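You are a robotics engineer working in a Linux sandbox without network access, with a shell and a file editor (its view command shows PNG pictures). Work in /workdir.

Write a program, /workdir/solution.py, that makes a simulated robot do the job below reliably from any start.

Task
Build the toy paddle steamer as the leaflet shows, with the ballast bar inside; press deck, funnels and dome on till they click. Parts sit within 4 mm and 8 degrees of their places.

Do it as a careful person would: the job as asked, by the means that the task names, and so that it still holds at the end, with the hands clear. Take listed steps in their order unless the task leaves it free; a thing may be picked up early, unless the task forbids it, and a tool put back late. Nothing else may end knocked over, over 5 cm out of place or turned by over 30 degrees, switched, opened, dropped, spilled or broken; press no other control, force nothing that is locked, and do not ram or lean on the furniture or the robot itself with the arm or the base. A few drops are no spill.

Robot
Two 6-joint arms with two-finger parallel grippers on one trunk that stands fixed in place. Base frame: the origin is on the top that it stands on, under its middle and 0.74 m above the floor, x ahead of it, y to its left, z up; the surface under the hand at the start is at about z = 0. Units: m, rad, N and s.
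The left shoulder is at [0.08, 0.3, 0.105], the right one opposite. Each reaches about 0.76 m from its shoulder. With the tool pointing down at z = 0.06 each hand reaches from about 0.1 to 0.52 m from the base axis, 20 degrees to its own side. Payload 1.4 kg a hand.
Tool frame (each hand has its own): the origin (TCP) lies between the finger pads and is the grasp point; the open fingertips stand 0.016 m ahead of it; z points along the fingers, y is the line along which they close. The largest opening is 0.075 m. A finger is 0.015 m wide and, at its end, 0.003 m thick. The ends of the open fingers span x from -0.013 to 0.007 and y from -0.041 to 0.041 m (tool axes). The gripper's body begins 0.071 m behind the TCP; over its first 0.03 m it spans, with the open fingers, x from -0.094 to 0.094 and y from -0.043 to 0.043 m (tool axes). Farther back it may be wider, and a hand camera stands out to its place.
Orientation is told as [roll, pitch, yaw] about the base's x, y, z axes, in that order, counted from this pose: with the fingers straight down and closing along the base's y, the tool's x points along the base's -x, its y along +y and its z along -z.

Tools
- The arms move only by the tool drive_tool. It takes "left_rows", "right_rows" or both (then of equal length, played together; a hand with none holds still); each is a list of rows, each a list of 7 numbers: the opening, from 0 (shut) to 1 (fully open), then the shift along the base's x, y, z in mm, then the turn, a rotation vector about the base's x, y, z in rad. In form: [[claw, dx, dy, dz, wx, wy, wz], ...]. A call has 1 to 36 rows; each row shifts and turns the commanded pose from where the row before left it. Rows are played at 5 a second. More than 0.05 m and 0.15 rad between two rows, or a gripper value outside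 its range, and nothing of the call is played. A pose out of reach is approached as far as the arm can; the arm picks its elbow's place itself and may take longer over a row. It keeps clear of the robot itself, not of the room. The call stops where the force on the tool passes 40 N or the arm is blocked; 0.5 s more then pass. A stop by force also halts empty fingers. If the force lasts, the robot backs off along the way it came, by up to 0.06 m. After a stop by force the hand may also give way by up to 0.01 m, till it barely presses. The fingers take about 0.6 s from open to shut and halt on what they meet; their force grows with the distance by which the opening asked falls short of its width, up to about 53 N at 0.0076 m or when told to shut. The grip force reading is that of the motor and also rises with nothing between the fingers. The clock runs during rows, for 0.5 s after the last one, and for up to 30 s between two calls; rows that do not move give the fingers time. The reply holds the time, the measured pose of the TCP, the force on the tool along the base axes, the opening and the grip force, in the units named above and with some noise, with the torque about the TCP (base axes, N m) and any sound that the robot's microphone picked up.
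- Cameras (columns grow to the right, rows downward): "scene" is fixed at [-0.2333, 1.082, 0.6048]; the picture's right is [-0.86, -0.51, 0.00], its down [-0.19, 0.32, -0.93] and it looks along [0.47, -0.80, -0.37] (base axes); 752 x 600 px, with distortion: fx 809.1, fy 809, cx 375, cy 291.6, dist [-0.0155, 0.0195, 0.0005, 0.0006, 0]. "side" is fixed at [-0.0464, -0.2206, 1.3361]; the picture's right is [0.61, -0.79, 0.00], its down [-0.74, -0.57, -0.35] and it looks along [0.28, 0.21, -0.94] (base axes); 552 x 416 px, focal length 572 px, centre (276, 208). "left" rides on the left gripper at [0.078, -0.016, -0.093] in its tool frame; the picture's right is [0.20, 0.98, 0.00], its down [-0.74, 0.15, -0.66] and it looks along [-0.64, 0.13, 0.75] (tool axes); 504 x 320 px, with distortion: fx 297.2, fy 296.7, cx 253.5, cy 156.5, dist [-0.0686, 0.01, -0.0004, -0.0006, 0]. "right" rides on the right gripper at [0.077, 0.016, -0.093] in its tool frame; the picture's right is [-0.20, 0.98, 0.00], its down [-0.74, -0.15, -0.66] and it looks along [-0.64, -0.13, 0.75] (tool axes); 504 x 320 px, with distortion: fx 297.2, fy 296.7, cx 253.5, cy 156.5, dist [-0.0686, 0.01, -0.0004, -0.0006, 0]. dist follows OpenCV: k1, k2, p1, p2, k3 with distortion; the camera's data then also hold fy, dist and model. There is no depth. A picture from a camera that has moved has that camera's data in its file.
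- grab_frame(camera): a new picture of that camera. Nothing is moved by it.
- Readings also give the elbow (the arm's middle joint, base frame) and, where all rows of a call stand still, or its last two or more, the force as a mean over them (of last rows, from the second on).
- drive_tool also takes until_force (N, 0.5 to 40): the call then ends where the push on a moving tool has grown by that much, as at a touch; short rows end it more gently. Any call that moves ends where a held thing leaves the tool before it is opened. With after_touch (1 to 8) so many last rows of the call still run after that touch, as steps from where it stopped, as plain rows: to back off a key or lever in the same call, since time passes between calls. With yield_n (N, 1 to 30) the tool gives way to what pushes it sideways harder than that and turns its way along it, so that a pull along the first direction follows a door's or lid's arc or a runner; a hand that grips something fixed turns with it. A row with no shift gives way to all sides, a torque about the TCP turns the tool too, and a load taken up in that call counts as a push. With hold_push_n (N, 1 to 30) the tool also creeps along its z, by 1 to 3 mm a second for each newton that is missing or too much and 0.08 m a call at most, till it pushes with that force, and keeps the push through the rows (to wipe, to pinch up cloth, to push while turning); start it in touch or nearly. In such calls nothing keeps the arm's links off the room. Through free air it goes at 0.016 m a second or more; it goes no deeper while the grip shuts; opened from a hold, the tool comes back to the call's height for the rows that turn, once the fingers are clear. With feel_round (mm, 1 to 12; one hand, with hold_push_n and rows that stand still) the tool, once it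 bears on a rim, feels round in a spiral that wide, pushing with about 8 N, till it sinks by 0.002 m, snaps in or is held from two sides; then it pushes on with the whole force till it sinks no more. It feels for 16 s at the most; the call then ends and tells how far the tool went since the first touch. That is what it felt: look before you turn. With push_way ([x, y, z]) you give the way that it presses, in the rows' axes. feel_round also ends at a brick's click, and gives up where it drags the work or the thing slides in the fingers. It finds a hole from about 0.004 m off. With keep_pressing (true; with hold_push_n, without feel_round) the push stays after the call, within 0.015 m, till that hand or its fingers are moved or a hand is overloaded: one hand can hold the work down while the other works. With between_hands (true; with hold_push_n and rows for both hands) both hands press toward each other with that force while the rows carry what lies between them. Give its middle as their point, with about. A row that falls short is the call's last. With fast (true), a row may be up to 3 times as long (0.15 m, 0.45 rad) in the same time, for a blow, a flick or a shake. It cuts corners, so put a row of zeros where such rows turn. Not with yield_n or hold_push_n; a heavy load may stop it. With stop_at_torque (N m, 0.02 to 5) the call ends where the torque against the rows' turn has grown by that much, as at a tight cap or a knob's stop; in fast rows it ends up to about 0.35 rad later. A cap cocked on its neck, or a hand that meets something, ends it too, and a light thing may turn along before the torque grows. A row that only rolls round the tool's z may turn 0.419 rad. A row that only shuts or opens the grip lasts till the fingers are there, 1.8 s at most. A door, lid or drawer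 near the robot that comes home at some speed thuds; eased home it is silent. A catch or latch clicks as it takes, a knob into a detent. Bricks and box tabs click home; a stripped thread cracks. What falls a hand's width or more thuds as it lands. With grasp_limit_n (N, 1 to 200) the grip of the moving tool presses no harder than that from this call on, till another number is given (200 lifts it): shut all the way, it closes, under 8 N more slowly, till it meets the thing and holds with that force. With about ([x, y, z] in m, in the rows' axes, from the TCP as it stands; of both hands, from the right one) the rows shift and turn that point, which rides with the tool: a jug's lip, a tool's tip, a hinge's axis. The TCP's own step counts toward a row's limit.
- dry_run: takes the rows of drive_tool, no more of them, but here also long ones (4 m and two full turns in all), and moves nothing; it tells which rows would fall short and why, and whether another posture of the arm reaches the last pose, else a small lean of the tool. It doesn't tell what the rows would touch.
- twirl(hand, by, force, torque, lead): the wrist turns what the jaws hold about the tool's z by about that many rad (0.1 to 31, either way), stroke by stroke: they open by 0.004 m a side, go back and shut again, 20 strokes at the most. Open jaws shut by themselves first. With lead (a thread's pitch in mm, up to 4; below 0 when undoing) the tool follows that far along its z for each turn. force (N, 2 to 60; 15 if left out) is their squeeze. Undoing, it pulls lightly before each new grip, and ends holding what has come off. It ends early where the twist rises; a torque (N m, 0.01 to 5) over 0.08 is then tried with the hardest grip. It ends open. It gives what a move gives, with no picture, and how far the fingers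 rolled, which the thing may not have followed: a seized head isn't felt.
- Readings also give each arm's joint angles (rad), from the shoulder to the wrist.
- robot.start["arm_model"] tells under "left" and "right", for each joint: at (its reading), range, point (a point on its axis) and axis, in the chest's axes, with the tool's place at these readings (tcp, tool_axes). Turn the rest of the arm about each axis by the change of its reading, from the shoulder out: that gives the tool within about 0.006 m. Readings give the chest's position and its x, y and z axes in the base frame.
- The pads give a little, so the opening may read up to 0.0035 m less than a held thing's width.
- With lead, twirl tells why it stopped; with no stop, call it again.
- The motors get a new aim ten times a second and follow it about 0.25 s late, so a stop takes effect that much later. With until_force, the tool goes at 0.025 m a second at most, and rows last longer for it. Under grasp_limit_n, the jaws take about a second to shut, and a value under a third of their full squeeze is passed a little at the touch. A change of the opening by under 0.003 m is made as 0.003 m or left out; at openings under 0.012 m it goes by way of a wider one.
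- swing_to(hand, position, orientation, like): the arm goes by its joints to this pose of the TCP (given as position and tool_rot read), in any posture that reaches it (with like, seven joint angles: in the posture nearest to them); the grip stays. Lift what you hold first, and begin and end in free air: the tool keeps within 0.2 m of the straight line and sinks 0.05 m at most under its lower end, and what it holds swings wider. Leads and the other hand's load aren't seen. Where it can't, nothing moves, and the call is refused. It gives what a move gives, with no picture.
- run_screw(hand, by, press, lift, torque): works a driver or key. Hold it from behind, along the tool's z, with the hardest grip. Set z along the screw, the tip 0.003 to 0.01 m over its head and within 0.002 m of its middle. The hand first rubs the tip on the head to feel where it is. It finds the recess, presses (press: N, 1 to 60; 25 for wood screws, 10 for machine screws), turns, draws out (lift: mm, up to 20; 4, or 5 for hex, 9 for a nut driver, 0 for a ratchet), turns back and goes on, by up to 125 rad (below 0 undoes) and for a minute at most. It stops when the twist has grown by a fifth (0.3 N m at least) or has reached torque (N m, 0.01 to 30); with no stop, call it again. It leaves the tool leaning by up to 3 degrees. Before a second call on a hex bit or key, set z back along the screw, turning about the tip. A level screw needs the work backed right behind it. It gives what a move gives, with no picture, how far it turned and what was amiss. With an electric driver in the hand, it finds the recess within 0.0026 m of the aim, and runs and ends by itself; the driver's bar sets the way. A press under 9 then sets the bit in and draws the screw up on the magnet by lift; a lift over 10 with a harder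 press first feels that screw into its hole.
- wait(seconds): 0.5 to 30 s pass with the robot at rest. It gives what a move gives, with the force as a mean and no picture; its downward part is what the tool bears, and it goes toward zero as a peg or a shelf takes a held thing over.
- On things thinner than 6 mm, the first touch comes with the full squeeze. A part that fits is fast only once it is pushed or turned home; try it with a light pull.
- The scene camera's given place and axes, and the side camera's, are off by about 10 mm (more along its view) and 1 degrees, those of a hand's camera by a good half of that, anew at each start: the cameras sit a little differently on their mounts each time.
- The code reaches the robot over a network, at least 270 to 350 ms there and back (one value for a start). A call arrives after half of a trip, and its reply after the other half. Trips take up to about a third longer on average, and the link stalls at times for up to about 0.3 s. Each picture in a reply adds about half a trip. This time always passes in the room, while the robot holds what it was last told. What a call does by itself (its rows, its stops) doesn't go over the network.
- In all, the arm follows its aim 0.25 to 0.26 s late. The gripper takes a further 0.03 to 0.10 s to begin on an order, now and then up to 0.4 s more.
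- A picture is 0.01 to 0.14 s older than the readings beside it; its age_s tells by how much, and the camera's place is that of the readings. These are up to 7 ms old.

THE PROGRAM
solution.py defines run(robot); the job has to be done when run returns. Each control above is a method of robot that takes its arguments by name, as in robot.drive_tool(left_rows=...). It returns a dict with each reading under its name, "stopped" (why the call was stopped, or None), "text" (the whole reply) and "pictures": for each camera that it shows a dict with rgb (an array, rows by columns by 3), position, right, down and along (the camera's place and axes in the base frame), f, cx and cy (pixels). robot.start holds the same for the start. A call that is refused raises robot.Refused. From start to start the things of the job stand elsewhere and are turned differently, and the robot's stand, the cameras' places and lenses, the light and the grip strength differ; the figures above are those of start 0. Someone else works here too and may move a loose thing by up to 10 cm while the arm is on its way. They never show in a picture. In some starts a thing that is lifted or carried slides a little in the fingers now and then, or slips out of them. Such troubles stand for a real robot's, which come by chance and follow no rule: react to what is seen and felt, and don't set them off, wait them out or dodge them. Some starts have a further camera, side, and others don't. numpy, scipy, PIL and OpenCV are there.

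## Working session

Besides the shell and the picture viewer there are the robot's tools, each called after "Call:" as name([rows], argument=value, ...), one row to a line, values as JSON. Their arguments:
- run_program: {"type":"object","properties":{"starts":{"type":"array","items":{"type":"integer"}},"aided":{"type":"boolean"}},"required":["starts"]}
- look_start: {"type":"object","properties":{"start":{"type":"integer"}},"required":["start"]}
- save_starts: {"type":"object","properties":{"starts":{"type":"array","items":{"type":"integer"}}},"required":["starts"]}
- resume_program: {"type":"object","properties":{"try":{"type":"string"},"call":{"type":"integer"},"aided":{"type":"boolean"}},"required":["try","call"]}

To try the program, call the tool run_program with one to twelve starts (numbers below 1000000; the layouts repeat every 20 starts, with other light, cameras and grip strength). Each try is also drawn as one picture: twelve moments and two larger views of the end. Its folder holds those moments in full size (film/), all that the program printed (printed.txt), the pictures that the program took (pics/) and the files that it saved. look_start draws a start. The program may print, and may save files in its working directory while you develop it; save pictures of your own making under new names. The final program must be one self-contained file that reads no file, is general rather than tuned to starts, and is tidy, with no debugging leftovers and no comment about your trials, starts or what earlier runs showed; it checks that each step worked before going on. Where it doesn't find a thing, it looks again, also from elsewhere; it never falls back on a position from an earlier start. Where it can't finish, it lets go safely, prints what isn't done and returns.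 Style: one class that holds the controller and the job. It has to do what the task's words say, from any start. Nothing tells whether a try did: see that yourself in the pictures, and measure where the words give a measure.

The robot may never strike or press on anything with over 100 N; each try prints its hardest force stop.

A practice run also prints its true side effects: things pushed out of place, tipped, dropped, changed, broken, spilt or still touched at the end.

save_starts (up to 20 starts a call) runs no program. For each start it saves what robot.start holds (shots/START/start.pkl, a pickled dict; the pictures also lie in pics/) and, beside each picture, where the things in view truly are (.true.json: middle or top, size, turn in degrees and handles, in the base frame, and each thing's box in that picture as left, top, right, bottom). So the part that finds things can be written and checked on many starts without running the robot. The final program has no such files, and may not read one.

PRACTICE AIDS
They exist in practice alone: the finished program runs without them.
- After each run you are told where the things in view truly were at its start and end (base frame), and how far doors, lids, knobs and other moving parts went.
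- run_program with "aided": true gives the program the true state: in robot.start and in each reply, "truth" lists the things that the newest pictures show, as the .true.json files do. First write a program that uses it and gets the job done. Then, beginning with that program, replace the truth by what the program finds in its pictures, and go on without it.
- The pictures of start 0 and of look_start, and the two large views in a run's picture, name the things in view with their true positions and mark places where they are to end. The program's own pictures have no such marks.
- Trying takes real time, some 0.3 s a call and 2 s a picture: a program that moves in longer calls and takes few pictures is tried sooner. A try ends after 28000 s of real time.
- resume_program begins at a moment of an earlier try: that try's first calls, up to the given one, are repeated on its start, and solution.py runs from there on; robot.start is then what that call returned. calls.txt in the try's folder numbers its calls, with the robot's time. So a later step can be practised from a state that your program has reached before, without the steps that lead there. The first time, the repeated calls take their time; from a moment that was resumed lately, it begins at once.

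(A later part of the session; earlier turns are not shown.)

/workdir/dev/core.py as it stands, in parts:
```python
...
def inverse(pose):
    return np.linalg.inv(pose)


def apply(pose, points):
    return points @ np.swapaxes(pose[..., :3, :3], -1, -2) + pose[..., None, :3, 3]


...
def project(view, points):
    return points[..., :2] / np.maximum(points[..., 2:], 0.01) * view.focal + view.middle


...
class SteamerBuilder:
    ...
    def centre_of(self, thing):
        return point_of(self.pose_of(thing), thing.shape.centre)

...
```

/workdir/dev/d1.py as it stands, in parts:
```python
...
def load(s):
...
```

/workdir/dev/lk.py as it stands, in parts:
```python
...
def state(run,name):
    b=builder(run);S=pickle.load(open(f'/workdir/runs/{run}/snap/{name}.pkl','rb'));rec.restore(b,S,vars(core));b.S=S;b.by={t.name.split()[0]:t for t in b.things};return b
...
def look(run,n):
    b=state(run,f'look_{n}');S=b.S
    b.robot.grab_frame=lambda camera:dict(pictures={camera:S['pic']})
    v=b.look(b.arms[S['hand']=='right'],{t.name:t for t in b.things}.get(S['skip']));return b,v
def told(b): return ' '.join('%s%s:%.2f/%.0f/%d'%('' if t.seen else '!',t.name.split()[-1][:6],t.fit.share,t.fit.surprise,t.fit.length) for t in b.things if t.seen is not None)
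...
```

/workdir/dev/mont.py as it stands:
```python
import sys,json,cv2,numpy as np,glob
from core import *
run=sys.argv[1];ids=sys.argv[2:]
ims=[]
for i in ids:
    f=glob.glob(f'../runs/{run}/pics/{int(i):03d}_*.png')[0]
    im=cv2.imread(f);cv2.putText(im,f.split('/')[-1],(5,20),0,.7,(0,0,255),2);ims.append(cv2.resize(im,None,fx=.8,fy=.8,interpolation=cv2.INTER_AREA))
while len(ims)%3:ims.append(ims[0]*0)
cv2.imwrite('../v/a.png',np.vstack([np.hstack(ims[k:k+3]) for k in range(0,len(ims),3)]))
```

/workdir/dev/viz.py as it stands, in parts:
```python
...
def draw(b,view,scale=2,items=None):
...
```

View /workdir/v/a.png

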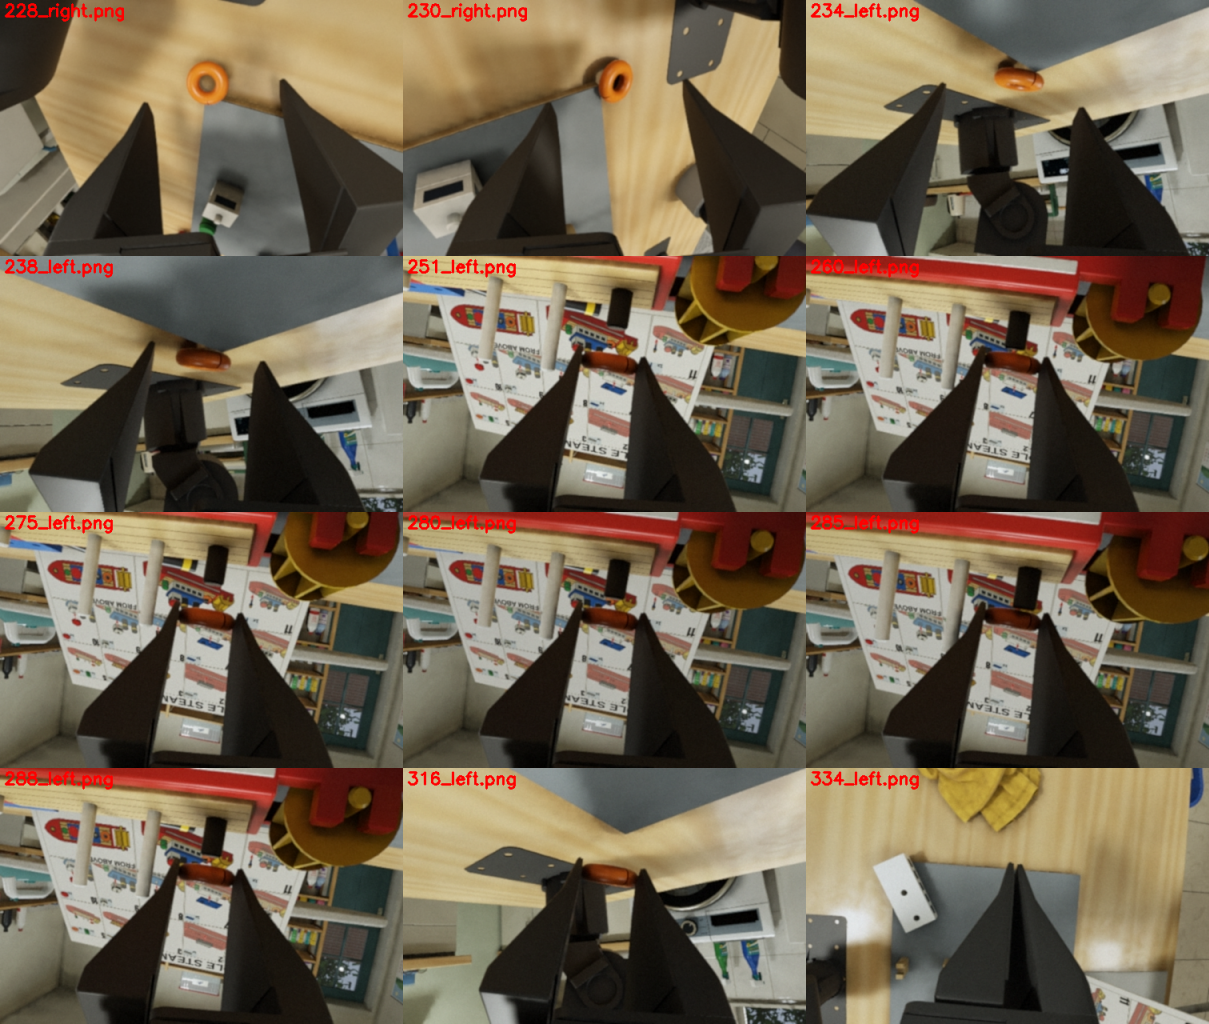

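```bash
cd /workdir && cp -r src dev/src_027 && sh dev/mk.sh dev/tail.py && cat src/h_plan.py
```

```text
    # -----------------------------------------------------------------------------------------
    # Choosing the hand, the grasp and, if need be, a stop on the way
    # -----------------------------------------------------------------------------------------

    def awkwardness(self, arm, tools, widths, rise, surroundings, pressing=False):
        """A cost for poses of the tool that it also has to rise from; infinite where it can't."""
        cost = np.full(tools.shape[:-2], np.inf)
        able = tools[..., 2, 2] < -0.15
        q = np.array([self.readings_for(arm, lifted(tools[able], height)) for height in (0, rise)])
        room = joint_room(q).min(axis=0)
        able[able] = room > 0.03
        cost[able] = 1.5 * ramp(room[room > 0.03], 0.25, 0.03)**2
        if pressing:
            q = self.readings_for(arm, tools[able])
            cost[able] += 2 * ramp(joint_room(q + push_lead(arm.side, q, 25)), 0, -0.2)
        sight = tools[..., 2, :3] @ arm.camera.local[:3, 2]
        cost += 1.5 * (1 + tools[..., 2, 2]) + 2 * ramp(sight, -0.7, 0.1)
        for width in np.unique(widths):
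            some = able & (widths == width)
            opening = min(width + JAW_PLAY, FULL_OPENING)
            centres, radii = hand_balls(opening)
            placed = apply(tools[some], centres)
            floor = (self.height_of(placed) - radii).min(axis=-1)
            fine = np.where(floor > 0, 3 * ramp(floor, 0.002, 0), np.inf)
            if surroundings:
                room = np.sign(floor)
                for drawn_back in (0, 0.03):
                    free = room > -0.003
                    balls = placed[free] - drawn_back * tools[some][free, None, :3, 2]
                    near = surroundings.query(balls, eps=0.05, distance_upper_bound=0.08)[0]
                    room[free] = np.minimum(room[free], (near - radii).min(axis=-1))
                fine += np.interp(room / MM, [-3, 0, 3, 8], [30, 4, 1, 0], left=np.inf)
                free = np.isfinite(fine)
                own = self.own_room(arm, lifted(tools[some][free, None], [0, rise, 0.05]), opening).min(axis=1)
                fine[free] += np.interp(own / MM, [0, 5, 15], [2.5, 0.8, 0], left=np.inf)
            cost[some] += fine
        return cost

    def tried_before(self, failures, tools):
        """A cost for poses of the tool that are like one that has failed."""
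        return sum(1.5 * ramp((tools[..., :3, :3] * failed[:3, :3]).sum(axis=(-2, -1)), 2.5, 3)
                   * (norm(tools[..., :3, 3] - failed[:3, 3]) < 0.02) for failed in failures)

    def grasp_costs(self, part, pose, rise, surroundings=None, pressing=False):
        """The cost of holding a part at a pose, for each arm, twin and grasp."""
        tools = (pose @ part.twins)[:, None] @ part.grasps.tools
        costs = [self.awkwardness(arm, tools, part.grasps.widths, rise, surroundings, pressing)
                 for arm in self.arms]
        return costs + part.grasps.costs / 2 + self.tried_before(part.failed_grasps, tools)

    def stops_for(self, part, surroundings):
        """Poses in which a part can be put down, at the freest spots of the board."""
        spots = apply(self.pose_of(self.board),
                      np.mgrid[-0.14:0.15:0.01, -0.35:0.36:0.01, BOARD_TOP:1].reshape(3, -1).T)
        room = np.minimum(surroundings.query(spots + [0, 0, 0.015])[0], self.on_board(spots) + 0.03)
        upright = (self.pose_of(part) @ part.twins)[:, 2, 2].max() > 0.7
        lying = np.vstack([headings(part, rest, 12) @ resting(part.shape, rest)
                           for rest in (part.rests if upright else (*part.rests, *part.tips_from))])
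        points, stops = thinned(part.shape.points, 0.008), []
        for _ in range(5):
            spot = spots[room.argmax()]
            room[norm(spots - spot) < 0.1] = -1
            placed = apply(shift(spot) @ lying, points)
            free = surroundings.query(placed, distance_upper_bound=0.02)[0].min(axis=1) > 0.01
            stops += list(shift(spot) @ lying[free])
        return stops

    def costs_ahead(self, costs):
        """From the costs of the grasps at the seat and at each stop, those of going on to the seat."""
        ahead = costs[:1]
        for _ in range(3):
            onward = STOP_COST + (costs[1:] + ahead.min(axis=0)).min(axis=(1, 2), keepdims=True)
            ahead = np.vstack([costs[:1], costs[1:] + onward])
        return ahead

    def plan(self, part, askew=False):
        """The arm and grasp with which to take a part, and its next stop; None for its seat."""
        part.grasps = grasps_of(part, askew)
        pose, tools = self.pose_of(part), part.twins[:, None] @ part.grasps.tools
        surroundings = self.surroundings(part)
        taking = self.grasp_costs(part, pose, 0.02, surroundings)
        seating = self.grasp_costs(part, self.seat_of(part), part.mouths[0] + HOVER, surroundings, part.clicks)
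        costs = np.where(part.grasps.seats, seating.min(axis=1), np.inf)[None]
        stops, checked, refusals = [None], {0}, 0
        while refusals < MOST_REFUSALS:
            if len(stops) == 1 and (taking.min(axis=1) + costs).min() > STOP_COST:
                stops += self.stops_for(part, surroundings)
                costs = np.array([*costs] + [self.grasp_costs(part, at, 0.02).min(axis=1) for at in stops[1:]])
            total = taking.min(axis=1) + self.costs_ahead(costs)
            if np.isinf(total.min()):
                break
            stop, side, grasp = np.unravel_index(total.argmin(), total.shape)
            twin = taking[side, :, grasp].argmin()
            arm, tool, width = self.arms[side], tools[twin, grasp], part.grasps.widths[grasp]
            way = [pose @ backed_off(part, tool), pose @ tool, lifted(pose @ tool, 0.025)]
            if stop not in checked:
                checked.add(stop)
                costs[stop] = self.grasp_costs(part, stops[stop], 0.02, surroundings).min(axis=1)
            elif self.reaches(arm, way, min(width + JAW_PLAY, FULL_OPENING)):
                return Record(arm=arm, tool=tool, width=width, stop=stops[stop], cost=total.min())
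            else:
                refusals += 1
                taking[side] += self.tried_before([pose @ tool], pose @ tools) / 2
                taking[side, twin, grasp] = np.inf
        if askew:
            raise RuntimeError(f"no hand can get at the {part.name}")
        return self.plan(part, askew=True)
```

Call:
run_program(starts=[121], aided=true)

```text
start 121: the program ran to its end; ended at 1418 s after 654 calls; force stops 0; side effects: none; picture: runs/028_start121/film.png
truly, at the start (base frame, m): ballast bar middle [0.411, 0.377, 0.017], turned 155.0 degrees; paddle wheel middle [0.22, 0.329, 0.036], turned -90.0 degrees; toy cabin middle [0.189, 0.443, 0.023], turned 118.0 degrees; cabin roof middle [0.415, -0.07, 0.03], turned -90.0 degrees; toy wheelhouse middle [0.284, -0.193, 0.028], turned 83.0 degrees; toy lifebuoy middle [0.152, -0.229, 0.01], turned 20.0 degrees; toy barrel middle [0.342, -0.203, 0.022], turned 156.0 degrees; toy mast middle [0.225, -0.06, 0.049], turned -90.0 degrees; toy deck middle [0.454, 0.451, 0.04], turned 175.0 degrees; toy funnel middle [0.397, 0.026, 0.02], turned 37.0 degrees; toy funnel middle [0.437, 0.145, 0.02], turned -95.0 degrees; wheelhouse dome middle [0.461, -0.237, 0.016], turned 97.0 degrees; grey work board middle [0.315, 0.13, 0.02], turned -90.0 degrees; toy hull middle [0.295, 0.131, 0.037], turned -90.0 degrees; paddle steamer leaflet middle [0.573, 0.107, 0.133], turned -90.0 degrees; yellow t-shirt middle [0.274, 0.664, 0.032], its own corners (two of the hem, then the upper outer ends) [[0.185, 0.656, 0.002], [0.259, 0.669, 0.001], [0.318, 0.566, 0.001], [0.215, 0.74, 0.001]], the middle of its top edge [0.361, 0.641, 0.002], 22% lying open
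truly, at the end (base frame, m): ballast bar middle [0.294, 0.138, 0.023], turned 89.0 degrees; paddle wheel middle [0.294, 0.261, 0.043], turned -90.0 degrees; toy cabin middle [0.295, 0.133, 0.063], turned -91.0 degrees; cabin roof middle [0.295, 0.133, 0.088], turned -91.0 degrees; toy wheelhouse middle [0.295, 0.097, 0.105], turned 90.0 degrees; toy lifebuoy middle [0.296, 0.207, 0.054], turned 139.0 degrees; toy barrel middle [0.294, 0.064, 0.062], turned -10.0 degrees; toy mast middle [0.294, 0.02, 0.087], turned 60.0 degrees; toy deck middle [0.295, 0.138, 0.068], turned -90.0 degrees; toy funnel middle [0.295, 0.172, 0.108], turned -104.0 degrees; toy funnel middle [0.295, 0.132, 0.108], turned -121.0 degrees; wheelhouse dome middle [0.295, 0.097, 0.125], turned -102.0 degrees; yellow t-shirt middle [0.274, 0.664, 0.032], its own corners (two of the hem, then the upper outer ends) [[0.185, 0.656, 0.002], [0.259, 0.669, 0.001], [0.318, 0.566, 0.001], [0.215, 0.74, 0.001]], the middle of its top edge [0.361, 0.641, 0.002], 22% lying open; grey work board middle [0.315, 0.13, 0.02], turned -90.0 degrees; toy hull middle [0.295, 0.133, 0.037], turned -90.0 degrees
The steamer is built.
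calls 654 real 2237 cpu 108 sim 1417.5 MB 338
```

```bash
cd /workdir; awk '/> mount lifebuoy/,/> mount barrel/' runs/028_start121/log.txt | cut -c1-210; cat dev/lk.py
```

```text
> mount lifebuoy #182 t=433
 > locate lifebuoy #182 t=433
   look right lifebuoy #185 wheelh:0.51/1/47
   look right lifebuoy #187 wheelh:0.96/1/17
   recognise lifebuoy #187 0.91:59t@153,-231
  examine lifebuoy #187x5 True [ 153.5 -231.8   10.9] y0 t18 truth [ 152. -229.   10.] y20 t19 est-true [ 1.5 -2.8  0.9]
 plan lifebuoy #189x2 left cost 8.84 w33 tilt 38 stop None
 > pick_up lifebuoy #189 t=458
  look left #191 lifebu:0.88/1/46
  glide left #192 miss [-2.3 -0.6  0.4  1.2  1.5 -5. ] F[ 1.4 -5.7 -1. ] w43.7
  glide left #193 miss [ 2.8  1.5 -1.   3.   5.3 -0.6] F[-1.8  9.5 -1.3] w43.7
  look left #194 lifebu:0.90/5/45
  line_up left 0.001 #202x8 miss [ -1.    0.3   0.9 -33.4  55.2 -18.6]
  set_opening left 0 #203 F[-0.2  0.7 -0.1] w32.4 g50
  glide left #204 miss [ 1.6  1.1 -0.4  5.9  1.3  2.3] F[ 0.3  0.7 -4.3] w32.4
 > carry left deck #204 t=491
 > enter left 0.019 #205 t=498
  look left #206 !hull:0.36/1/101 wheel:0.77/1/133 deck:0.68/4/228 lifebu:0.56/6/35 | inhand [-1.  -0.  -0.2] [-3.7 -7.   5.1] off [ 1.4  2.1 34.7] 7
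  line_up left #211x5 miss [ 0.8 -0.3 -0.5  1.8 24.4 -1.7]
  look left #212 !hull:0.40/7/244 wheel:0.58/2/166 deck:0.66/6/255 lifebu:0.43/4/35 | inhand [-0.9 -0.  -0.2] [-5.  -7.4  6.8] off [ 1.4  1.2 24.7] 7
  line_up left #215x3 miss [ 0.3  0.2  2.2 -0.7  8.5  0.1]
  look left #216 !hull:0.36/3/188 wheel:0.65/0/157 deck:0.67/2/245 lifebu:0.56/6/35 | inhand [-0.8 -0.  -0.1] [-5.4 -0.8  7.3] off [ 0.2  1.2 28.5] 15
  sink left 0.07832 #219x3 True left -4.0 F[-1.2  0.4  0.4] w32.4
  look left #220 hull:0.42/3/441 wheel:0.62/2/162 deck:0.64/6/225 lifebu:0.59/4/35 | inhand [-0.7 -0.1 -0.1] [ -7.  -10.1   9.6] off [ 0.   0.3 10.3] 53
  glide left #221 miss [ 0.1 -0.4 -2.5  0.8  4.5 -0.6] F[-0.1  0.   3.7] w32.4
  sink left 0.06328 #222 True left -1.9 F[-4.6  1.5  1.7] w32.4
  look left #223 hull:0.50/14/535 wheel:0.52/2/182 deck:0.56/3/202 !lifebu:0.35/1/18 | inhand [-0. -0.  0.] [-0. -0.  0.] off [ 0.5  1.  -1.2] 71
  foot_error lifebuoy #223 [ 0.4  0.6 -0.2] turn [-68.2  20.3  -2.4] truth [293. 207.  54.] y140 t1 est-true [ 2.3 -2.5 -1.7]
 > let_go left #223 t=526
  set_opening left 0.0424 #225 F[-1.1 -0.1  1.1] w42.1 g0
  glide left #226 miss [-0.2 -0.1 -0.2 -3.7 -4.4 -3. ] F[ 1.5  2.9 -5.2] w42.1
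  look left #227 hull:0.50/5/419 wheel:0.54/1/170 deck:0.64/2/209 lifebu:0.74/0/43
  look left #230 hull:0.68/4/452 wheel:0.76/3/92 deck:0.60/6/160 lifebu:0.80/1/59
 inspect lifebuoy left #230x4 None off [-0.1  0.6  0.3] 19 [294.3 204.9  53.8] y-90 t1 truth [293. 207.  54.] y140 t0 est-true [ 1.3 -2.1 -0.2]
> mount barrel #230 t=539
"""replay a recorded look: lk.py run n [n...]"""
import os,sys,pickle,time,glob,rec,core
from viz import *
from core import *
_B={}
_p=core.prepare
def _prep(pic,grey):
    v=_p(pic,grey);K=np.array([[v.focal[0],0,v.middle[0]],[0,v.focal[1],v.middle[1]],[0,0,1]])
    if not os.environ.get('NORGB'):v.rgb=np.float32(cv2.undistort(np.float32(pic['rgb']/grey),K,np.array(pic.get('dist',[0]*5),float)))
    return v
core.prepare=_prep
def builder(run):
    if run not in _B:
        S=pickle.load(open(f'/workdir/runs/{run}/snap/start.pkl','rb')) if glob.glob(f'/workdir/runs/{run}/snap/start.pkl') else pickle.load(open('/workdir/shots/0/start.pkl','rb'))
        _B.clear();_B[run]=SteamerBuilder(Record(start=S,Refused=KeyError))
    return _B[run]
def state(run,name):
    b=builder(run);S=pickle.load(open(f'/workdir/runs/{run}/snap/{name}.pkl','rb'));rec.restore(b,S,vars(core));b.S=S;b.by={t.name.split()[0]:t for t in b.things};return b
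def raw(run,n):
    b=state(run,f'look_{n}');S=b.S;arm=b.arms[S['hand']=='right']
    arm.q=backward(arm.side,read_camera(S['pic'])@inverse(arm.camera.local));return b,b.new_view(arm,S['pic'])
def look(run,n):
    b=state(run,f'look_{n}');S=b.S
    b.robot.grab_frame=lambda camera:dict(pictures={camera:S['pic']})
    v=b.look(b.arms[S['hand']=='right'],{t.name:t for t in b.things}.get(S['skip']));return b,v
def told(b): return ' '.join('%s%s:%.2f/%.0f/%d'%('' if t.seen else '!',t.name.split()[-1][:6],t.fit.share,t.fit.surprise,t.fit.length) for t in b.things if t.seen is not None)
if __name__=='__main__':
    ims=[];run=None
    for a in sys.argv[1:]:
        if 'start' in a:run=a;continue
        b,v=look(run,int(a.rstrip('r')));print(a,told(b));ims.append(draw(b,v,2,[] if a[-1]=='r' else None))
    mont(ims,'../v/a.png',2 if len(ims)<=4 else 3,float(os.environ.get('S',.5)),rot=True)
```

```bash
cd /workdir && cat src/d_vision.py src/e_filter.py
```

```text
# ---------------------------------------------------------------------------------------------
# Seeing: solid models are matched to the edges and colours of a picture
# ---------------------------------------------------------------------------------------------

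DIRECTIONS = 8          # edges are sorted into so many directions
FAINT = 3.0             # grey levels per pixel at which an edge counts half
UNSEEN = 0.3            # what a point scores where it is hidden or outside the picture
SWELLING = 0.4          # pixels by which an outline may seem too wide or too narrow
FEWEST_POINTS = 12      # an outline with fewer points is not matched
MODEL_ERROR = np.array([0.15, 0.15, 0.15, 1.5, 1.5, 1.5]) * 0.001     # of a matched pose, in m and rad
GLINT_ERROR = np.array([0.3, 0.3, 2, 30, 30, 10]) * 0.001             # more of it for steel, z away from the eye
SCATTER = np.random.default_rng(0).normal(size=(600, 6))


def paint_maps(rgb):
    """For each paint, how well every pixel agrees with it, from 0.1 to 1."""
    exposure = -np.log(1 - np.clip(rgb, 1, 255) / 270)
    hue, colour, value = cv2.split(cv2.cvtColor(exposure, cv2.COLOR_RGB2HSV))
    light = value / np.median(value)
    colour = colour * value / (value + 0.03)
    glare = 0.5 * ramp(value, 1.8, 2.4)

    def tint(middle, width, pale, strong):
        off = np.abs((hue - middle + 180) % 360 - 180)
        return np.maximum(ramp(off, width + 8, width) * ramp(colour, pale, strong), glare)

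    maps = np.ones((BULK + 1, *value.shape), np.float32)
    maps[RED] = tint(0, 8, 0.2, 0.45)
    maps[ORANGE] = tint(19, 7, 0.4, 0.65)
    maps[YELLOW] = tint(42, 10, 0.45, 0.7)
    maps[GREEN] = tint(120, 35, 0.15, 0.35)
    maps[BLUE] = tint(272, 65, 0.22, 0.45)      # it turns purple where it mirrors the hull
    maps[WOOD] = tint(36, 9, 0.15, 0.35)
    maps[GREY] = ramp(colour, 0.55, 0.25)
    maps[WHITE] = maps[GREY] * ramp(light, 0.2, 0.45)
    maps[BLACK] = ramp(light, 0.9, 0.5)
    maps[HOLE] = ramp(light, 1.1, 0.7)
    maps[NOTHING] = 1 - 0.7 * (maps[[RED, GREEN, BLUE]].max(axis=0) - glare)
    return 0.1 + 0.9 * maps


def edge_strength(across, along):
    """From the squared slopes of the picture across and along a line: is there an edge?"""
    return across / (across + 3 * along + FAINT**2)


def colour_cast(picture):
    """The colour of grey in a picture that shows much of the work board and the fingers."""
    pixels = picture["rgb"][::4, ::4].reshape(-1, 3) + 1.0
    warmth = np.log(pixels[:, 0] / pixels[:, 2])
    pale = (np.abs(warmth) < 0.6) & (pixels.min(axis=1) > 30) & (pixels.max(axis=1) < 250)
    low, high = np.percentile(warmth[pale], [15, 45])
    grey = pixels[pale & (warmth >= low) & (warmth <= high)].mean(axis=0)
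    return grey / grey.mean()


def prepare(picture, grey):
    """A picture without lens distortion and colour cast, with its slopes, edges and paints."""
    focal = np.array([picture["f"], picture.get("fy", picture["f"])])
    middle = np.array([picture["cx"], picture["cy"]])
    lens = np.vstack([np.c_[np.diag(focal), middle], [0, 0, 1]])
    size = picture["rgb"].shape[1::-1]
    bent = cv2.initUndistortRectifyMap(lens, np.array(picture.get("dist", [0] * 5), float), None,
                                       lens, size, cv2.CV_32FC1)
    rgb = cv2.remap(np.float32(picture["rgb"] / grey), *bent, cv2.INTER_CUBIC,
                    borderMode=cv2.BORDER_REPLICATE)
    rgb = cv2.GaussianBlur(rgb, (0, 0), 0.6)
    tones = rgb @ np.float32([[0.3, 0.59, 0.11], [0.35, -0.29, -0.06], [-0.12, -0.23, 0.35]]).T
    right, down = [cv2.Scharr(tones, -1, *order, scale=1 / 32) for order in ((1, 0), (0, 1))]
    products = np.stack([(a * b).sum(axis=2) for a, b in ((right, right), (right, down), (down, down))])
    angle = np.arange(DIRECTIONS, dtype=np.float32) * np.pi / DIRECTIONS
    across = np.tensordot(np.c_[np.cos(angle)**2, np.sin(2 * angle), np.sin(angle)**2], products, 1)
    return Record(focal=focal, middle=middle, size=np.array(size), slopes=(right, down),
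                  edges=np.float16(edge_strength(across, np.roll(across, DIRECTIONS // 2, axis=0))),
                  paints=np.float16(paint_maps(rgb)), light=np.float16(rgb.max(axis=2)), widened={})


def project(view, points):
    return points[..., :2] / np.maximum(points[..., 2:], 0.01) * view.focal + view.middle


def rays_of(view, pixels):
    return np.c_[(pixels - view.middle) / view.focal, np.ones(len(pixels))]


def inside(view, pixels, margin=3):
    return ((pixels > margin) & (pixels < view.size - 1 - margin)).all(axis=-1)


def cells_of(view, pixels):
    """Flat indices of pixels; those outside the picture land on its border."""
    column = np.clip(pixels[..., 0] + 0.5, 0, view.size[0] - 1).astype(np.int32)
    row = np.clip(pixels[..., 1] + 0.5, 0, view.size[1] - 1).astype(np.int32)
    return row * int(view.size[0]) + column


def look_up(maps, layers, cells):
    return maps.take(cells + layers * maps[0].size)


def cast(view, scene, rays):
    """Where rays from the camera meet a list of (solid, pose): depth, paint, normal and which."""
    depth, normal = np.full(len(rays), 9.0), np.zeros((len(rays), 3))
    paint, owner = np.full(len(rays), NOTHING), np.full(len(rays), -1)
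    ways = unit(rays)
    for number, (shape, pose) in enumerate(scene):
        centres = apply(pose, shape.centres)
        near = (centres**2).sum(axis=1)[:, None] - (centres @ ways.T)**2 < shape.radii[:, None]**2
        eye, local = -pose[:3, 3] @ pose[:3, :3], rays @ pose[:3, :3]
        for index in np.flatnonzero(near.any(axis=1)):
            planes, some = shape.pieces[index].planes, np.flatnonzero(near[index])
            facing = local[some] @ planes[:, :3].T + 1e-12
            far = -(planes[:, :3] @ eye + planes[:, 3]) / facing
            entries = np.where(facing < 0, far, -9)
            entry, leave = entries.max(axis=1), np.where(facing > 0, far, 9).min(axis=1)
            hit = (entry > 0) & (entry < leave) & (entry < depth[some])
            some = some[hit]
            depth[some], paint[some], owner[some] = entry[hit], shape.pieces[index].paint, number
            normal[some] = planes[entries[hit].argmax(axis=1), :3] @ pose[:3, :3].T
    paint[(paint == STEEL) & (normal @ view.camera[2, :3] > 0.7)] = GREY
    return depth, paint, normal, owner


def outline(view, shape, pose, others=(), step=3.0):
    """Points on the edges of a solid that the camera can see, `step` pixels apart."""
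    eye = -pose[:3, 3] @ pose[:3, :3]
    facing = np.einsum("eki,ei->ek", shape.beside, eye - shape.ends[:, 0]) > 0
    ends = shape.ends[(facing[:, 0] != facing[:, 1]) | (shape.sharp & facing[:, 0])]
    lengths = norm(np.diff(project(view, apply(pose, ends)), axis=1)[:, 0]).clip(1e-9, 900)
    marks = np.r_[0, np.cumsum(lengths)]
    along = np.arange(step / 2, marks[-1], step)
    edge = np.searchsorted(marks, along) - 1
    tangents = ends[edge, 1] - ends[edge, 0]
    points = ends[edge, 0] + tangents * ((along - marks[edge]) / lengths[edge])[:, None]
    placed = apply(pose, points)
    shown = inside(view, project(view, placed)) & (placed[:, 2] > 0.03)
    points, tangents, distance = points[shown], unit(tangents[shown]), placed[shown, 2]
    pixels, normals = pixels_and_normals(view, pose, points, tangents)

    probes = np.vstack([pixels + normals * offset for offset in (0, -0.6, 0.6, -2.5, 2.5)])
    met = cast(view, [(shape, pose), *others], rays_of(view, probes))
    depth, paint, normal, owner = [found.reshape(5, len(points), *found.shape[1:]) for found in met]
    folded = (normal[1] * normal[2]).sum(axis=1) < 0.8
    painted = (paint[1] != paint[2]) & (paint[1:3] != BULK).all(axis=0)
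    hidden = (depth[0] < distance - 0.0003) | ((owner > 0) & (depth < distance - 0.003)).any(axis=0)
    stepped = np.abs(depth[1] - depth[2]) > 0.004
    keep = (painted | (folded | stepped) & (paint[1] != FINGER)) & ~hidden
    broad = paint[1:3] == paint[3:]
    mirrored = (paint[1:3] == STEEL).any(axis=0) & (paint[1:3] != GREY).all(axis=0)
    weights = np.where(painted & ~mirrored, 1, 0.4) * np.where(broad.all(axis=0), 1, 0.4)
    dark = np.isin(paint, (BLACK, HOLE)).astype(float)
    brighter = np.where(painted, dark[1] - dark[2], (normal[2] - normal[1]) @ view.camera[2, :3])
    return Record(points=points[keep], tangents=tangents[keep], pixels=pixels[keep],
                  normals=normals[keep], paints=np.where(broad, paint[1:3], BULK)[:, keep],
                  weights=weights[keep], brighter=brighter[keep].round(),
                  outward=((owner[1] == 0) * 1.0 - (owner[2] == 0))[keep])


def pixels_and_normals(view, pose, points, tangents):
    pixels = project(view, apply(pose, points))
    along = unit(project(view, apply(pose, points + tangents * 1e-4)) - pixels)
    return pixels, along[..., ::-1] * [-1, 1]


def pixel_slopes(view, pose, line):
    """How far each outline point moves across its edge with each of the pose's six numbers."""
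    placed = apply(pose, line.points)
    sideways = line.normals * view.focal / placed[:, 2:]
    away = -(sideways * placed[:, :2]).sum(axis=1) / placed[:, 2]
    slopes = np.c_[sideways, away] @ pose[:3, :3]
    return np.c_[slopes, np.cross(line.points, slopes)]


def support(view, line, pixels, normals, slack, free=None):
    """For many placings of an outline, the share of it with fitting edges and paints close by."""
    slack = 1 if slack < 2 else 3 if slack < 5 else 7
    if slack not in view.widened:
        disc = cv2.getStructuringElement(cv2.MORPH_ELLIPSE, (2 * slack + 1,) * 2)
        view.widened[slack] = np.stack([cv2.blur(cv2.dilate(np.uint8(255 * layer), disc), disc.shape)
                                        for layer in (*view.paints, *view.edges.clip(0, 1))])
    maps, cells = view.widened[slack], cells_of(view, pixels)
    direction = np.round(np.arctan2(normals[:, 1], normals[:, 0]) * DIRECTIONS / np.pi).astype(int)
    score = np.float32(255.0**-3)
    for layers in (*line.paints, len(view.paints) + direction % DIRECTIONS):
        score = score * look_up(maps, layers, cells)
    shown = inside(view, pixels) if free is None else free.take(cells)
    return np.where(shown, score, UNSEEN) @ line.weights / line.weights.sum()


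def rough_match(view, line, pose, covariance, doubt):
    """Tries many poses that the covariance allows, closing in on the best of them."""
    some = slice(None, None, len(line.points) // 120 + 1)
    few = Record(paints=line.paints[:, some], weights=line.weights[some])
    root = np.linalg.cholesky(covariance)
    best = np.zeros((1, 6))
    for scale in (1.2, 0.5, 0.2):
        tried = np.vstack([best, np.resize(best, SCATTER.shape) + scale * SCATTER])
        pixels = project(view, apply(pose @ motion(tried @ root.T), line.points[some]))
        score = 60 * support(view, few, pixels, line.normals[some], doubt * scale / 2)
        best = tried[np.argsort((tried**2).sum(axis=1) / 2 - score)[:12]]
    return pose @ motion(root @ best[0])


def edges_near(view, line, reach):
    """The strongest edges on a short line across each outline point: offsets and strengths."""
    offsets = np.arange(-reach - 1, reach + 2)
    pixels = np.float32(line.pixels[:, None] + line.normals[:, None] * offsets[:, None])
    right, down = [cv2.remap(slope, pixels, None, cv2.INTER_CUBIC) for slope in view.slopes]
    cos, sin = line.normals.T[:, :, None, None]
    rise = cos * right + sin * down
    across, along = norm(rise), norm(cos * down - sin * right)
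    before, here, after = across[:, :-2], across[:, 1:-1], across[:, 2:]
    strength = edge_strength(here**2, along[:, 1:-1]**2) * ((here > before) & (here >= after))
    strength[rise[:, 1:-1, 0] * line.brighter[:, None] < 0] *= 0.15
    places = offsets[1:-1] + ((before - after) / np.minimum(before - 2 * here + after, -1e-6) / 2).clip(-1, 1)
    for paints, side in zip(line.paints, (-2, 2)):
        beside = line.pixels[:, None] + line.normals[:, None] * (places[..., None] + side)
        strength = strength * look_up(view.paints, paints[:, None], cells_of(view, beside))
    strength = strength * np.sqrt(here / ((here * strength).max(axis=1, keepdims=True) + 1e-6)).clip(0, 1)
    best = np.argsort(-strength, axis=1)[:, :3]
    return np.take_along_axis(places, best, 1), np.take_along_axis(strength, best, 1)


def fine_match(view, line, pose, offset, stiffness, width, tries):
    """Pulls an outline onto the edges within about `width` pixels, from several starts at once.

    `offset` is how far the pose already is from the expected one, `stiffness` what draws it back.
    Shading makes a thing look a little fatter or thinner; that is a seventh unknown.
    """
    places, strengths = edges_near(view, line, int(3 * width))
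    slopes = np.c_[pixel_slopes(view, pose, line), line.outward]
    offset, stiffness = np.r_[offset, 0], block_diag(stiffness, SWELLING**-2)
    loose = inverse(stiffness + 2 * slopes.T @ slopes / len(slopes) / width**2)
    steps = SCATTER[:tries, :6] @ np.linalg.cholesky(loose).T[:6]
    steps[0] = 0
    for blur in np.geomspace(0.8 * width, max(0.3 * width, 0.8), 7):
        misses = places - (steps @ slopes.T)[..., None]
        shares = strengths * np.exp(-0.5 * (misses / blur)**2)
        found = shares.sum(axis=2)
        trust = 0.5 / blur * line.weights / (found + 0.15)
        information = (slopes.T * (trust * found)[:, None]) @ slopes
        pull = (trust * (shares * misses).sum(axis=2)) @ slopes - (offset + steps) @ stiffness
        steps = steps + np.linalg.solve(information + stiffness, pull[..., None])[..., 0]
    length = line.weights.sum()
    share = (strengths * np.exp(-0.5 * misses**2)).sum(axis=2).clip(0, 0.7) @ line.weights / (0.7 * length)
    surprise = ((offset + steps) @ stiffness * (offset + steps)).sum(axis=1)
    best = np.argmax(share - surprise / 200)
    told, mixed = information[best, :6, :6], information[best, 6, :6]
    told = told - np.outer(mixed, mixed) / (information[best, 6, 6] + stiffness[6, 6])
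    return Record(pose=pose @ motion(steps[best, :6]), information=told, surprise=surprise[best],
                  length=length, share=share[best])


def match(view, shape, pose, covariance, others):
    """Fits a solid to a picture, from an expected pose in the camera's frame and its covariance.

    Gives the pose, what the picture tells about it (an information matrix), how far it is from
    the expected one, the length of the outline and the share of it that was found; or None if
    too little of the solid is in sight.
    """
    line = outline(view, shape, pose, others)
    if len(line.points) < FEWEST_POINTS:
        return None
    slopes = pixel_slopes(view, pose, line)
    doubt = np.sqrt(((slopes @ covariance) * slopes).sum(axis=1).mean())
    fit = Record(pose=rough_match(view, line, pose, covariance, doubt) if doubt > 2.5 else pose)
    for width, tries in [(5.0, 24)] * int(doubt > 5) + [(2.6, 24), (1.4, 1)]:
        if fit.pose is not pose:
            line = outline(view, shape, fit.pose, others)
< truncated lines 270-346 >
...aken to lie at that level.  `free` masks the pixels in which it may show, and
    `allowed` tells of places whether it may be there.
    """
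    shape, eye, to_camera = thing.shape, view.camera[:3, 3], inverse(view.camera)
    size = shape.radius * view.focal[0] / max(eye[2], 0.12)
    seeds = seed_pixels(view, shape.pieces[0].paint, size, free)
    rays = rays_of(view, seeds) @ view.camera[:3, :3].T
    seeds, rays = seeds[rays[:, 2] < -0.3], rays[rays[:, 2] < -0.3]
    found, backdrop = [], BULK if level > BOARD_TOP else NOTHING
    for rest in rests:
        lying = headings(thing, rest, 36) @ lifted(resting(shape, rest), level)
        height = point_of(lying[0], shape.centre)[2]
        places = (eye + rays * (height - eye[2]) / rays[:, 2:]) * [1, 1, 0]
        tiles = np.where(allowed(places), (seeds // 80) @ [1, 100], -1)
        for tile in np.unique(tiles[tiles >= 0]):
            some = np.flatnonzero(tiles == tile)
            middle = some[np.argmin(norm(seeds[some] - seeds[some].mean(axis=0)))]
            steps = np.float32(seeds[some] - seeds[middle])[:, None]
            for pose in lying:
                seen = to_camera @ shift(places[middle]) @ pose
                line = sketch(view, shape, seen)
                dots = cells_of(view, np.float32(project(view, apply(seen, line.dots))) + steps)
                filled = np.where(free.take(dots), look_up(view.paints, line.dot_paints, dots), 0.5).mean(axis=1)
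                fair = np.flatnonzero(filled > 0.52)
                if len(fair):
                    pixels, normals = pixels_and_normals(view, seen, line.points, line.tangents)
                    pixels = np.float32(pixels) + steps[fair]
                    line = Record(paints=np.where(line.paints, line.paints, backdrop), weights=line.weights)
                    scores = filled[fair] * support(view, line, pixels, normals, 0.07 * size, free)
                    found.append((scores.max(), shift(places[some[fair[scores.argmax()]]]) @ pose))
    return found


def buried(shape, pose, solids):
    """Tells whether much of a solid at that pose would be inside the others."""
    points = apply(pose, 0.8 * shape.points[::len(shape.points) // 100 + 1] + 0.2 * shape.centre)
    within = [(apply(inverse(at), points) @ part.planes[:, :3].T < -part.planes[:, 3]).all(axis=1)
              for other, at in solids for part in other.pieces]
    return np.any(within, axis=0).mean() > 0.3


def gap(thing, one, other):
    """How far a thing's corners are apart in two poses, at most, with its best twin."""
    corners = thing.shape.corners[::len(thing.shape.corners) // 24 + 1]
    return norm(apply(one @ thing.twins, corners) - apply(other, corners)).max(axis=1).min()


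def merit(fit):
    """The share of the outline that was found, less a fine for being far from the expected."""
    return fit.share - max(fit.surprise - 12, 0) / 80


def learned(shared, doubt, fit):
    """By how much a match shrinks a covariance that has `shared` in common with the pose."""
    less = shared @ np.linalg.solve(np.eye(6) + fit.information @ doubt, fit.information) @ shared.T
    return (less + less.T) / 2


def leeway(thing, pose, deviations, axes=None):
    """A covariance for a thing's pose, from deviations about its centre in the given axes."""
    frame = shift(thing.shape.centre)
    frame[:3, :3] = pose[:3, :3].T if axes is None else pose[:3, :3].T @ axes[:3, :3]
    covariance = spread(frame, deviations)
    if is_round(thing):
        covariance[5] = covariance[:, 5] = 0
    return covariance + 1e-10 * np.eye(6)


def match_error(thing, pose):
    """The covariance that is left of even the best match, for a pose in the camera's frame."""
    glint = leeway(thing, pose, GLINT_ERROR, swing(-DOWN, unit(pose[:3, 3])))
    return np.diag(MODEL_ERROR**2) + is_steel(thing) * glint


def is_steel(thing):
    return thing.shape.pieces[0].paint == STEEL


def is_round(thing):
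    return len(getattr(thing, "twins", ())) >= len(ROUND)


# ---------------------------------------------------------------------------------------------
# The controller and the job
# ---------------------------------------------------------------------------------------------

# Standard deviations in m and rad, for the six numbers of a pose or for the six joints.
JOINT_OFFSET = np.array([15, 15, 20, 70, 30, 40]) * 0.001
JOINT_PLAY = np.array([3, 1.5, 1.5, 3, 3, 3]) * 0.001
BACKLASH = np.array([2.2, 0.8, 0.5, 1, 0.7, 0.5]) * 0.001
FOOT_OFFSET = np.array([40, 15, 15, 10, 18, 1]) * 0.001
CAMERA_OFFSET = np.array([3.5, 3.5, 10, 9, 9, 9]) * 0.001
FINGER_ERROR = np.array([0.25, 0.15, 0.25, 6, 6, 6]) * 0.001
VIEW_ERROR = np.array([2.5, 2.5, 1.5, 6, 6, 6]) * 0.001
LYING_FLAT = np.array([4, 4, 0.2, 3, 3, 120]) * 0.001
LYING_ANYHOW = np.array([4, 4, 4, 220, 220, 120]) * 0.001
NUDGED = np.array([7, 7, 0.1, 1, 1, 100]) * 0.001
SHOVED = np.array([20, 20, 0.1, 0.3, 0.3, 120]) * 0.001
FIRST_VIEW_ERROR = np.array([12, 12, 15, 60, 60, 10]) * 0.001
IN_HAND = np.array([0.8, 0.3, 0.8, 12, 25, 12]) * 0.001
SLID = np.array([4, 0.1, 4, 20, 200, 20]) * 0.001
SWUNG = np.array([3, 3, 4, 40, 40, 400]) * 0.001
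TOUCHED = np.array([0.6, 0.6, 0, 0, 0, 4]) * 0.001
RELEASED = np.array([1.5, 1.5, 2, 40, 40, 40]) * 0.001

GRIP_FORCE = 50         # N
JAW_PLAY = 0.01         # by how much the open fingers are wider than the part
STOP_COST = 4.0         # what the planner charges for putting a part down on the way
HOVER = 0.006           # how far above its place a part is lined up
IN_SIGHT = 0.52         # share of its outline that has to be found for a thing to be recognised
STILL_THERE = 0.42      # the same for a thing that is just where it is expected
WELL_SEEN = 80          # points of outline by which the boat has to be found when a part is put on
MOST_TAPS = 14          # how often a part is tapped on its place before it is gripped anew
MOST_REFUSALS = 80      # how many grasps may turn out to be too near the robot's own body
MOST_TRIES = 25         # how often work on one part is taken up before the job is given up


class SteamerBuilder:
    """Keeps track of the arms and the parts, moves the arms and builds the steamer."""

    def __init__(self, robot):
        self.robot, self.troubles = robot, (RuntimeError, ValueError, robot.Refused)
        self.state, self.covariance = np.zeros(0), np.zeros((0, 0))
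        self.arms = [self.new_arm(hand) for hand in SIDES]
        self.board = item("work board", solid((GREY, box(*BOARD_HALF / MM, (0, BOARD_TOP / MM)))))
        self.hull = item("hull", hull_solid())
        self.parts = leaflet_steps()
        self.things = [self.hull, *self.parts, self.board]
        named = {thing.name: thing for thing in self.things}
        for thing in self.things:
            thing.carrier = named.get(thing.carrier)
            thing.slot, thing.parent, thing.local = self.new_slot(np.zeros((6, 6))), None, None
        self.fixtures, self.fences = [], [thinned(trunk_solid().points, 0.008)]
        self.at_work, self.dice = self.parts[0], np.random.default_rng(0)
        self.read(robot.start)
        for arm in self.arms:       # an arm's errors turn its tool, but hardly shift it
            slopes = self.between(None, arm)[1][:3]
            shared = self.covariance @ slopes.T
            self.covariance -= shared @ np.linalg.solve(slopes @ shared + 0.004**2 * np.eye(3), shared.T)

    # -----------------------------------------------------------------------------------------
    # What is known: a tree of frames, each with six numbers in one Kalman filter
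    # -----------------------------------------------------------------------------------------

    def new_slot(self, covariance):
        self.state = np.r_[self.state, np.zeros(6)]
        self.covariance = block_diag(self.covariance, covariance)
        return slice(len(self.state) - 6, len(self.state))

    def new_arm(self, hand):
        def frame(parent, local, covariance):
            return Record(parent=parent, local=local, slot=self.new_slot(covariance))

        side, tool = SIDES[hand], read_tool(self.robot.start, hand)
        arm = frame(None, np.eye(4), spread(shift([0.06, 0.3 * side, 0.105]), FOOT_OFFSET))
        arm.hand, arm.side, arm.command, arm.claw = hand, side, backward(side, tool), 1.0
        arm.offset, arm.play, arm.backlash = [self.new_slot(np.diag(deviations**2))
                                              for deviations in (JOINT_OFFSET, JOINT_PLAY, BACKLASH)]
        mount = inverse(tool) @ read_camera(self.robot.start["pictures"][hand])
        arm.camera = frame(arm, mount, np.diag(CAMERA_OFFSET**2))
        arm.fingers = frame(arm, np.eye(4), np.diag(FINGER_ERROR**2))
        arm.looked_from, arm.grey = arm.command, np.ones(3)
        arm.sticking, arm.in_step = np.zeros((2, 6)), True
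        arm.load, arm.way_out, arm.chances = None, None, 0
        return arm

    def read(self, reply):
        for arm in self.arms:
            arm.q = read_joints(reply, arm.hand)
            arm.friction = friction(arm.side, arm.q)
            arm.opening, arm.force = reply[arm.hand + "_width"], np.array(reply[arm.hand + "_force"])
        for sound in re.findall("snap|click|pop", str(reply.get("heard"))):
            self.at_work.clicked = self.at_work.clicks and sound != "pop"

    def joint_errors(self, arm, state):
        """How far the joints truly are from their readings."""
        pulled = np.clip((arm.command - arm.q) / arm.friction, -1, 1)
        return (state[..., arm.offset] + state[..., arm.play]
                - pulled * (BACKLASH + state[..., arm.backlash]))

    def pose_of(self, frame, state=None):
        """The true pose of a thing, a camera or an arm's tool, as well as it is known."""
        if frame is None:
            return np.eye(4)
        state = self.state if state is None else state
        pose = self.pose_of(frame.parent, state) @ frame.local @ motion(state[..., frame.slot])
        if hasattr(frame, "hand"):
            pose = pose @ forward(frame.side, frame.q + self.joint_errors(frame, state))
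        return pose

    def relative(self, one, other, state=None):
        return inverse(self.pose_of(one, state)) @ self.pose_of(other, state)

    def between(self, one, other):
        """The pose of one frame in another, and how it changes with the filter's state."""
        count = len(self.state)
        states = self.state + 1e-5 * np.eye(count + 1, count, -1)
        poses = self.relative(one, other, states)
        return poses[0], vector_of(inverse(poses[0]) @ poses[1:]).T / 1e-5

    def put(self, thing, parent, pose, deviations, axes=None):
        """Starts afresh with a thing: it is at about this pose, and goes with that parent."""
        thing.parent, thing.local = parent, inverse(self.pose_of(parent)) @ pose
        self.state[thing.slot] = self.covariance[thing.slot] = self.covariance[:, thing.slot] = 0
        self.unsettle(thing, deviations, axes)

    def unsettle(self, thing, deviations, axes=None):
        """Allows for a thing having moved by about so much."""
        self.covariance[thing.slot, thing.slot] += leeway(thing, self.pose_of(thing), deviations, axes)

    def settle(self, part):
        """Takes into account that a part in its seat lies level and at the seat's height."""
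        up = np.outer(part.seat[2, :3], part.seat[2, :3])
        seated = Record(information=block_diag(up / 0.0004**2, (np.eye(3) - up) / 0.005**2))
        shared = self.covariance[:, part.slot]
        self.covariance = self.covariance - learned(shared, shared[part.slot], seated)
        self.state -= self.covariance[:, part.slot] @ seated.information @ self.state[part.slot]

    def known(self):
        return [thing for thing in self.things if thing.local is not None]

    def solids(self, without=None):
        """The shapes and poses of all that is known to stand on the board or the table."""
        left_out = [self.board.name, *getattr(without, "members", [])]
        return ([(thing.shape, self.pose_of(thing)) for thing in self.known() if thing.name not in left_out]
                + [(shape, self.pose_of(self.board) @ pose) for shape, pose in self.fixtures])

    def scene(self, view, without=None):
        """The solids in a view with their poses in the camera's frame."""
        solids = [(shape, inverse(view.camera) @ pose) for shape, pose in self.solids(without)]
        return solids if without is view.arm.fingers else solids + [view.fingers]

    def track(self, view, thing, moved=None, axes=None):
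        """Matches a thing in the newest view and learns from it; tells whether it is there.

        Gives None if too little of it can be seen.  If it is not where it should be, it is
        looked for as far off as `moved` allows.
        """
        camera = view.arm.camera
        expected, slopes = self.between(camera, thing)
        others, noise = self.scene(view, thing), match_error(thing, expected)
        doubt = slopes @ self.covariance @ slopes.T + noise
        fit = match(view, thing.shape, expected, doubt, others)
        if fit is None:
            return None
        if moved is not None and merit(fit) < 0.7:
            wider = doubt + leeway(thing, self.pose_of(thing), moved, axes)
            other = match(view, thing.shape, expected, wider, others)
            if other and merit(other) > max(merit(fit) + 0.1, IN_SIGHT):
                self.unsettle(thing, moved, axes)
                fit = other
        thing.fit = fit
        if merit(fit) < STILL_THERE:
            return False
        before = self.state.copy()
        for _ in range(2):
            expected, slopes = self.between(camera, thing)
            shared = self.covariance @ slopes.T
            doubt = slopes @ shared + noise
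            change = vector_of(inverse(expected) @ fit.pose) + slopes @ (self.state - before)
            self.state = before + shared @ np.linalg.solve(doubt, change)
        self.covariance -= learned(shared, doubt, fit)
        view.camera = self.pose_of(camera)
        return True

    def new_view(self, arm, picture):
        """Makes a picture ready for matching; the joints' play has changed on the way here."""
        kept = 0.95 * np.exp(-norm(arm.q - arm.looked_from) / 0.6)
        arm.looked_from = arm.q
        self.state[arm.play] *= kept
        self.covariance[arm.play] *= kept
        self.covariance[:, arm.play] *= kept
        sway = backward(arm.side, shift(0.12 * self.state[arm.slot][:3]) @ forward(arm.side, arm.q)) - arm.q
        self.covariance[arm.play, arm.play] += (1 - kept**2) * (np.diag(JOINT_PLAY**2) + np.outer(sway, sway))
        arm.fingers.shape = finger_solid(round(arm.opening, 4))
        view = prepare(picture, arm.grey)
        view.arm, view.camera = arm, self.pose_of(arm.camera)
        view.error = VIEW_ERROR * max(view.camera[2, 3], 0.15) / 0.25
        view.fingers = arm.fingers.shape, inverse(view.camera) @ self.pose_of(arm)
        return view
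```

```bash
cd /workdir/dev && export OMP_NUM_THREADS=1 && cat viz.py | head -40; cat > t121.py <<'E'
from lk import *
import json
from PIL import Image
def pic(n,h='left'):
    p=json.load(open(f'../runs/027_start121/pics/{n}_{h}.json'));p['rgb']=np.array(Image.open(f'../runs/027_start121/pics/{n}_{h}.png').convert('RGB'));return p
b=state('028_start121','look_206');arm=b.arms[0];ims=[]
for n in (251,260,275,280,285,288):
    b.robot.grab_frame=lambda camera:dict(pictures={camera:pic(n)})
    v=b.look(arm);print(n,told(b))
    im=draw(b,v,5,None);c=project(v,apply(inverse(v.camera),b.centre_of(arm.load)[None]))[0]*5;c=c.astype(int)
    raw_=draw(b,v,5,[])
    for i in (im,raw_):ims.append(np.uint8(255*(i[c[1]-130:c[1]+130,c[0]-300:c[0]+300]/255.)**.6))
cv2.imwrite('../v/a.png',np.vstack([np.hstack(ims[k:k+2]) for k in range(0,len(ims),2)]))
E
python t121.py
```

```text
import numpy as np,cv2
import core as C
from mont import mont
np.set_printoptions(precision=2,suppress=True,linewidth=200)
NAMES={'toy hull':'hull','toy deck':'deck','toy cabin':'cabin','cabin roof':'roof','toy wheelhouse':'wheelhouse','toy funnel':'funnel','wheelhouse dome':'dome','toy barrel':'barrel','toy lifebuoy':'lifebuoy','toy mast':'mast','paddle wheel':'paddle wheel','ballast bar':'ballast bar','grey work board':'work board'}
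def draw(b,view,scale=2,items=None):
    im=cv2.resize(np.clip(view.rgb,0,255).astype(np.uint8)[...,::-1],None,fx=scale,fy=scale,interpolation=cv2.INTER_CUBIC)
    if items is None:
        items=b.scene(view)
        if b.board.local is not None:items=items+[(b.board.shape,C.inverse(view.camera)@b.pose_of(b.board))]
    for i,(m,T) in enumerate(items):
        E=C.outline(view,m,T,items[:i]+items[i+1:],step=3/scale)
        for u,v in ((E.pixels+0.5)*scale-0.5).round().astype(int): im[v,u]=(255,255,0) if im[v,u].mean()<150 else (255,0,120)
    return im
def centre(b,t,pose=None): return C.point_of(b.pose_of(t) if pose is None else pose,t.shape.centre)
def tilt(T): return np.degrees(np.arccos(np.clip(T[2,2],-1,1)))
def hits(view,shape,pose,others,scale=3,step=2):
    """outline points coloured by whether they are matched: green yes, blue no"""
    im=cv2.resize(np.clip(view.rgb,0,255).astype(np.uint8)[...,::-1],None,fx=scale,fy=scale,interpolation=cv2.INTER_CUBIC)
    E=C.outline(view,shape,pose,others,step=step)
    if not len(E.points):return im
    p,s=C.edges_near(view,E,3);f=(s*np.exp(-.5*(p/.8)**2)).sum(1)
    px=((E.pixels+0.5)*scale-0.5).round().astype(int)
    for (u,v),g in zip(px,f): im[v:v+2,u:u+2]=(0,255,0) if g>0.4 else (255,120,0)
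    lo=np.maximum(px.min(0)-25,0);hi=px.max(0)+25
    return im[lo[1]:hi[1],lo[0]:hi[0]]Traceback (most recent call last):
  File "/workdir/dev/t121.py", line 1, in <module>
    from lk import *
  File "/workdir/dev/lk.py", line 3, in <module>
    from viz import *
  File "/workdir/dev/viz.py", line 3, in <module>
    from mont import mont
  File "/workdir/dev/mont.py", line 3, in <module>
    run=sys.argv[1];ids=sys.argv[2:]
        ~~~~~~~~^^^
IndexError: list index out of range
```

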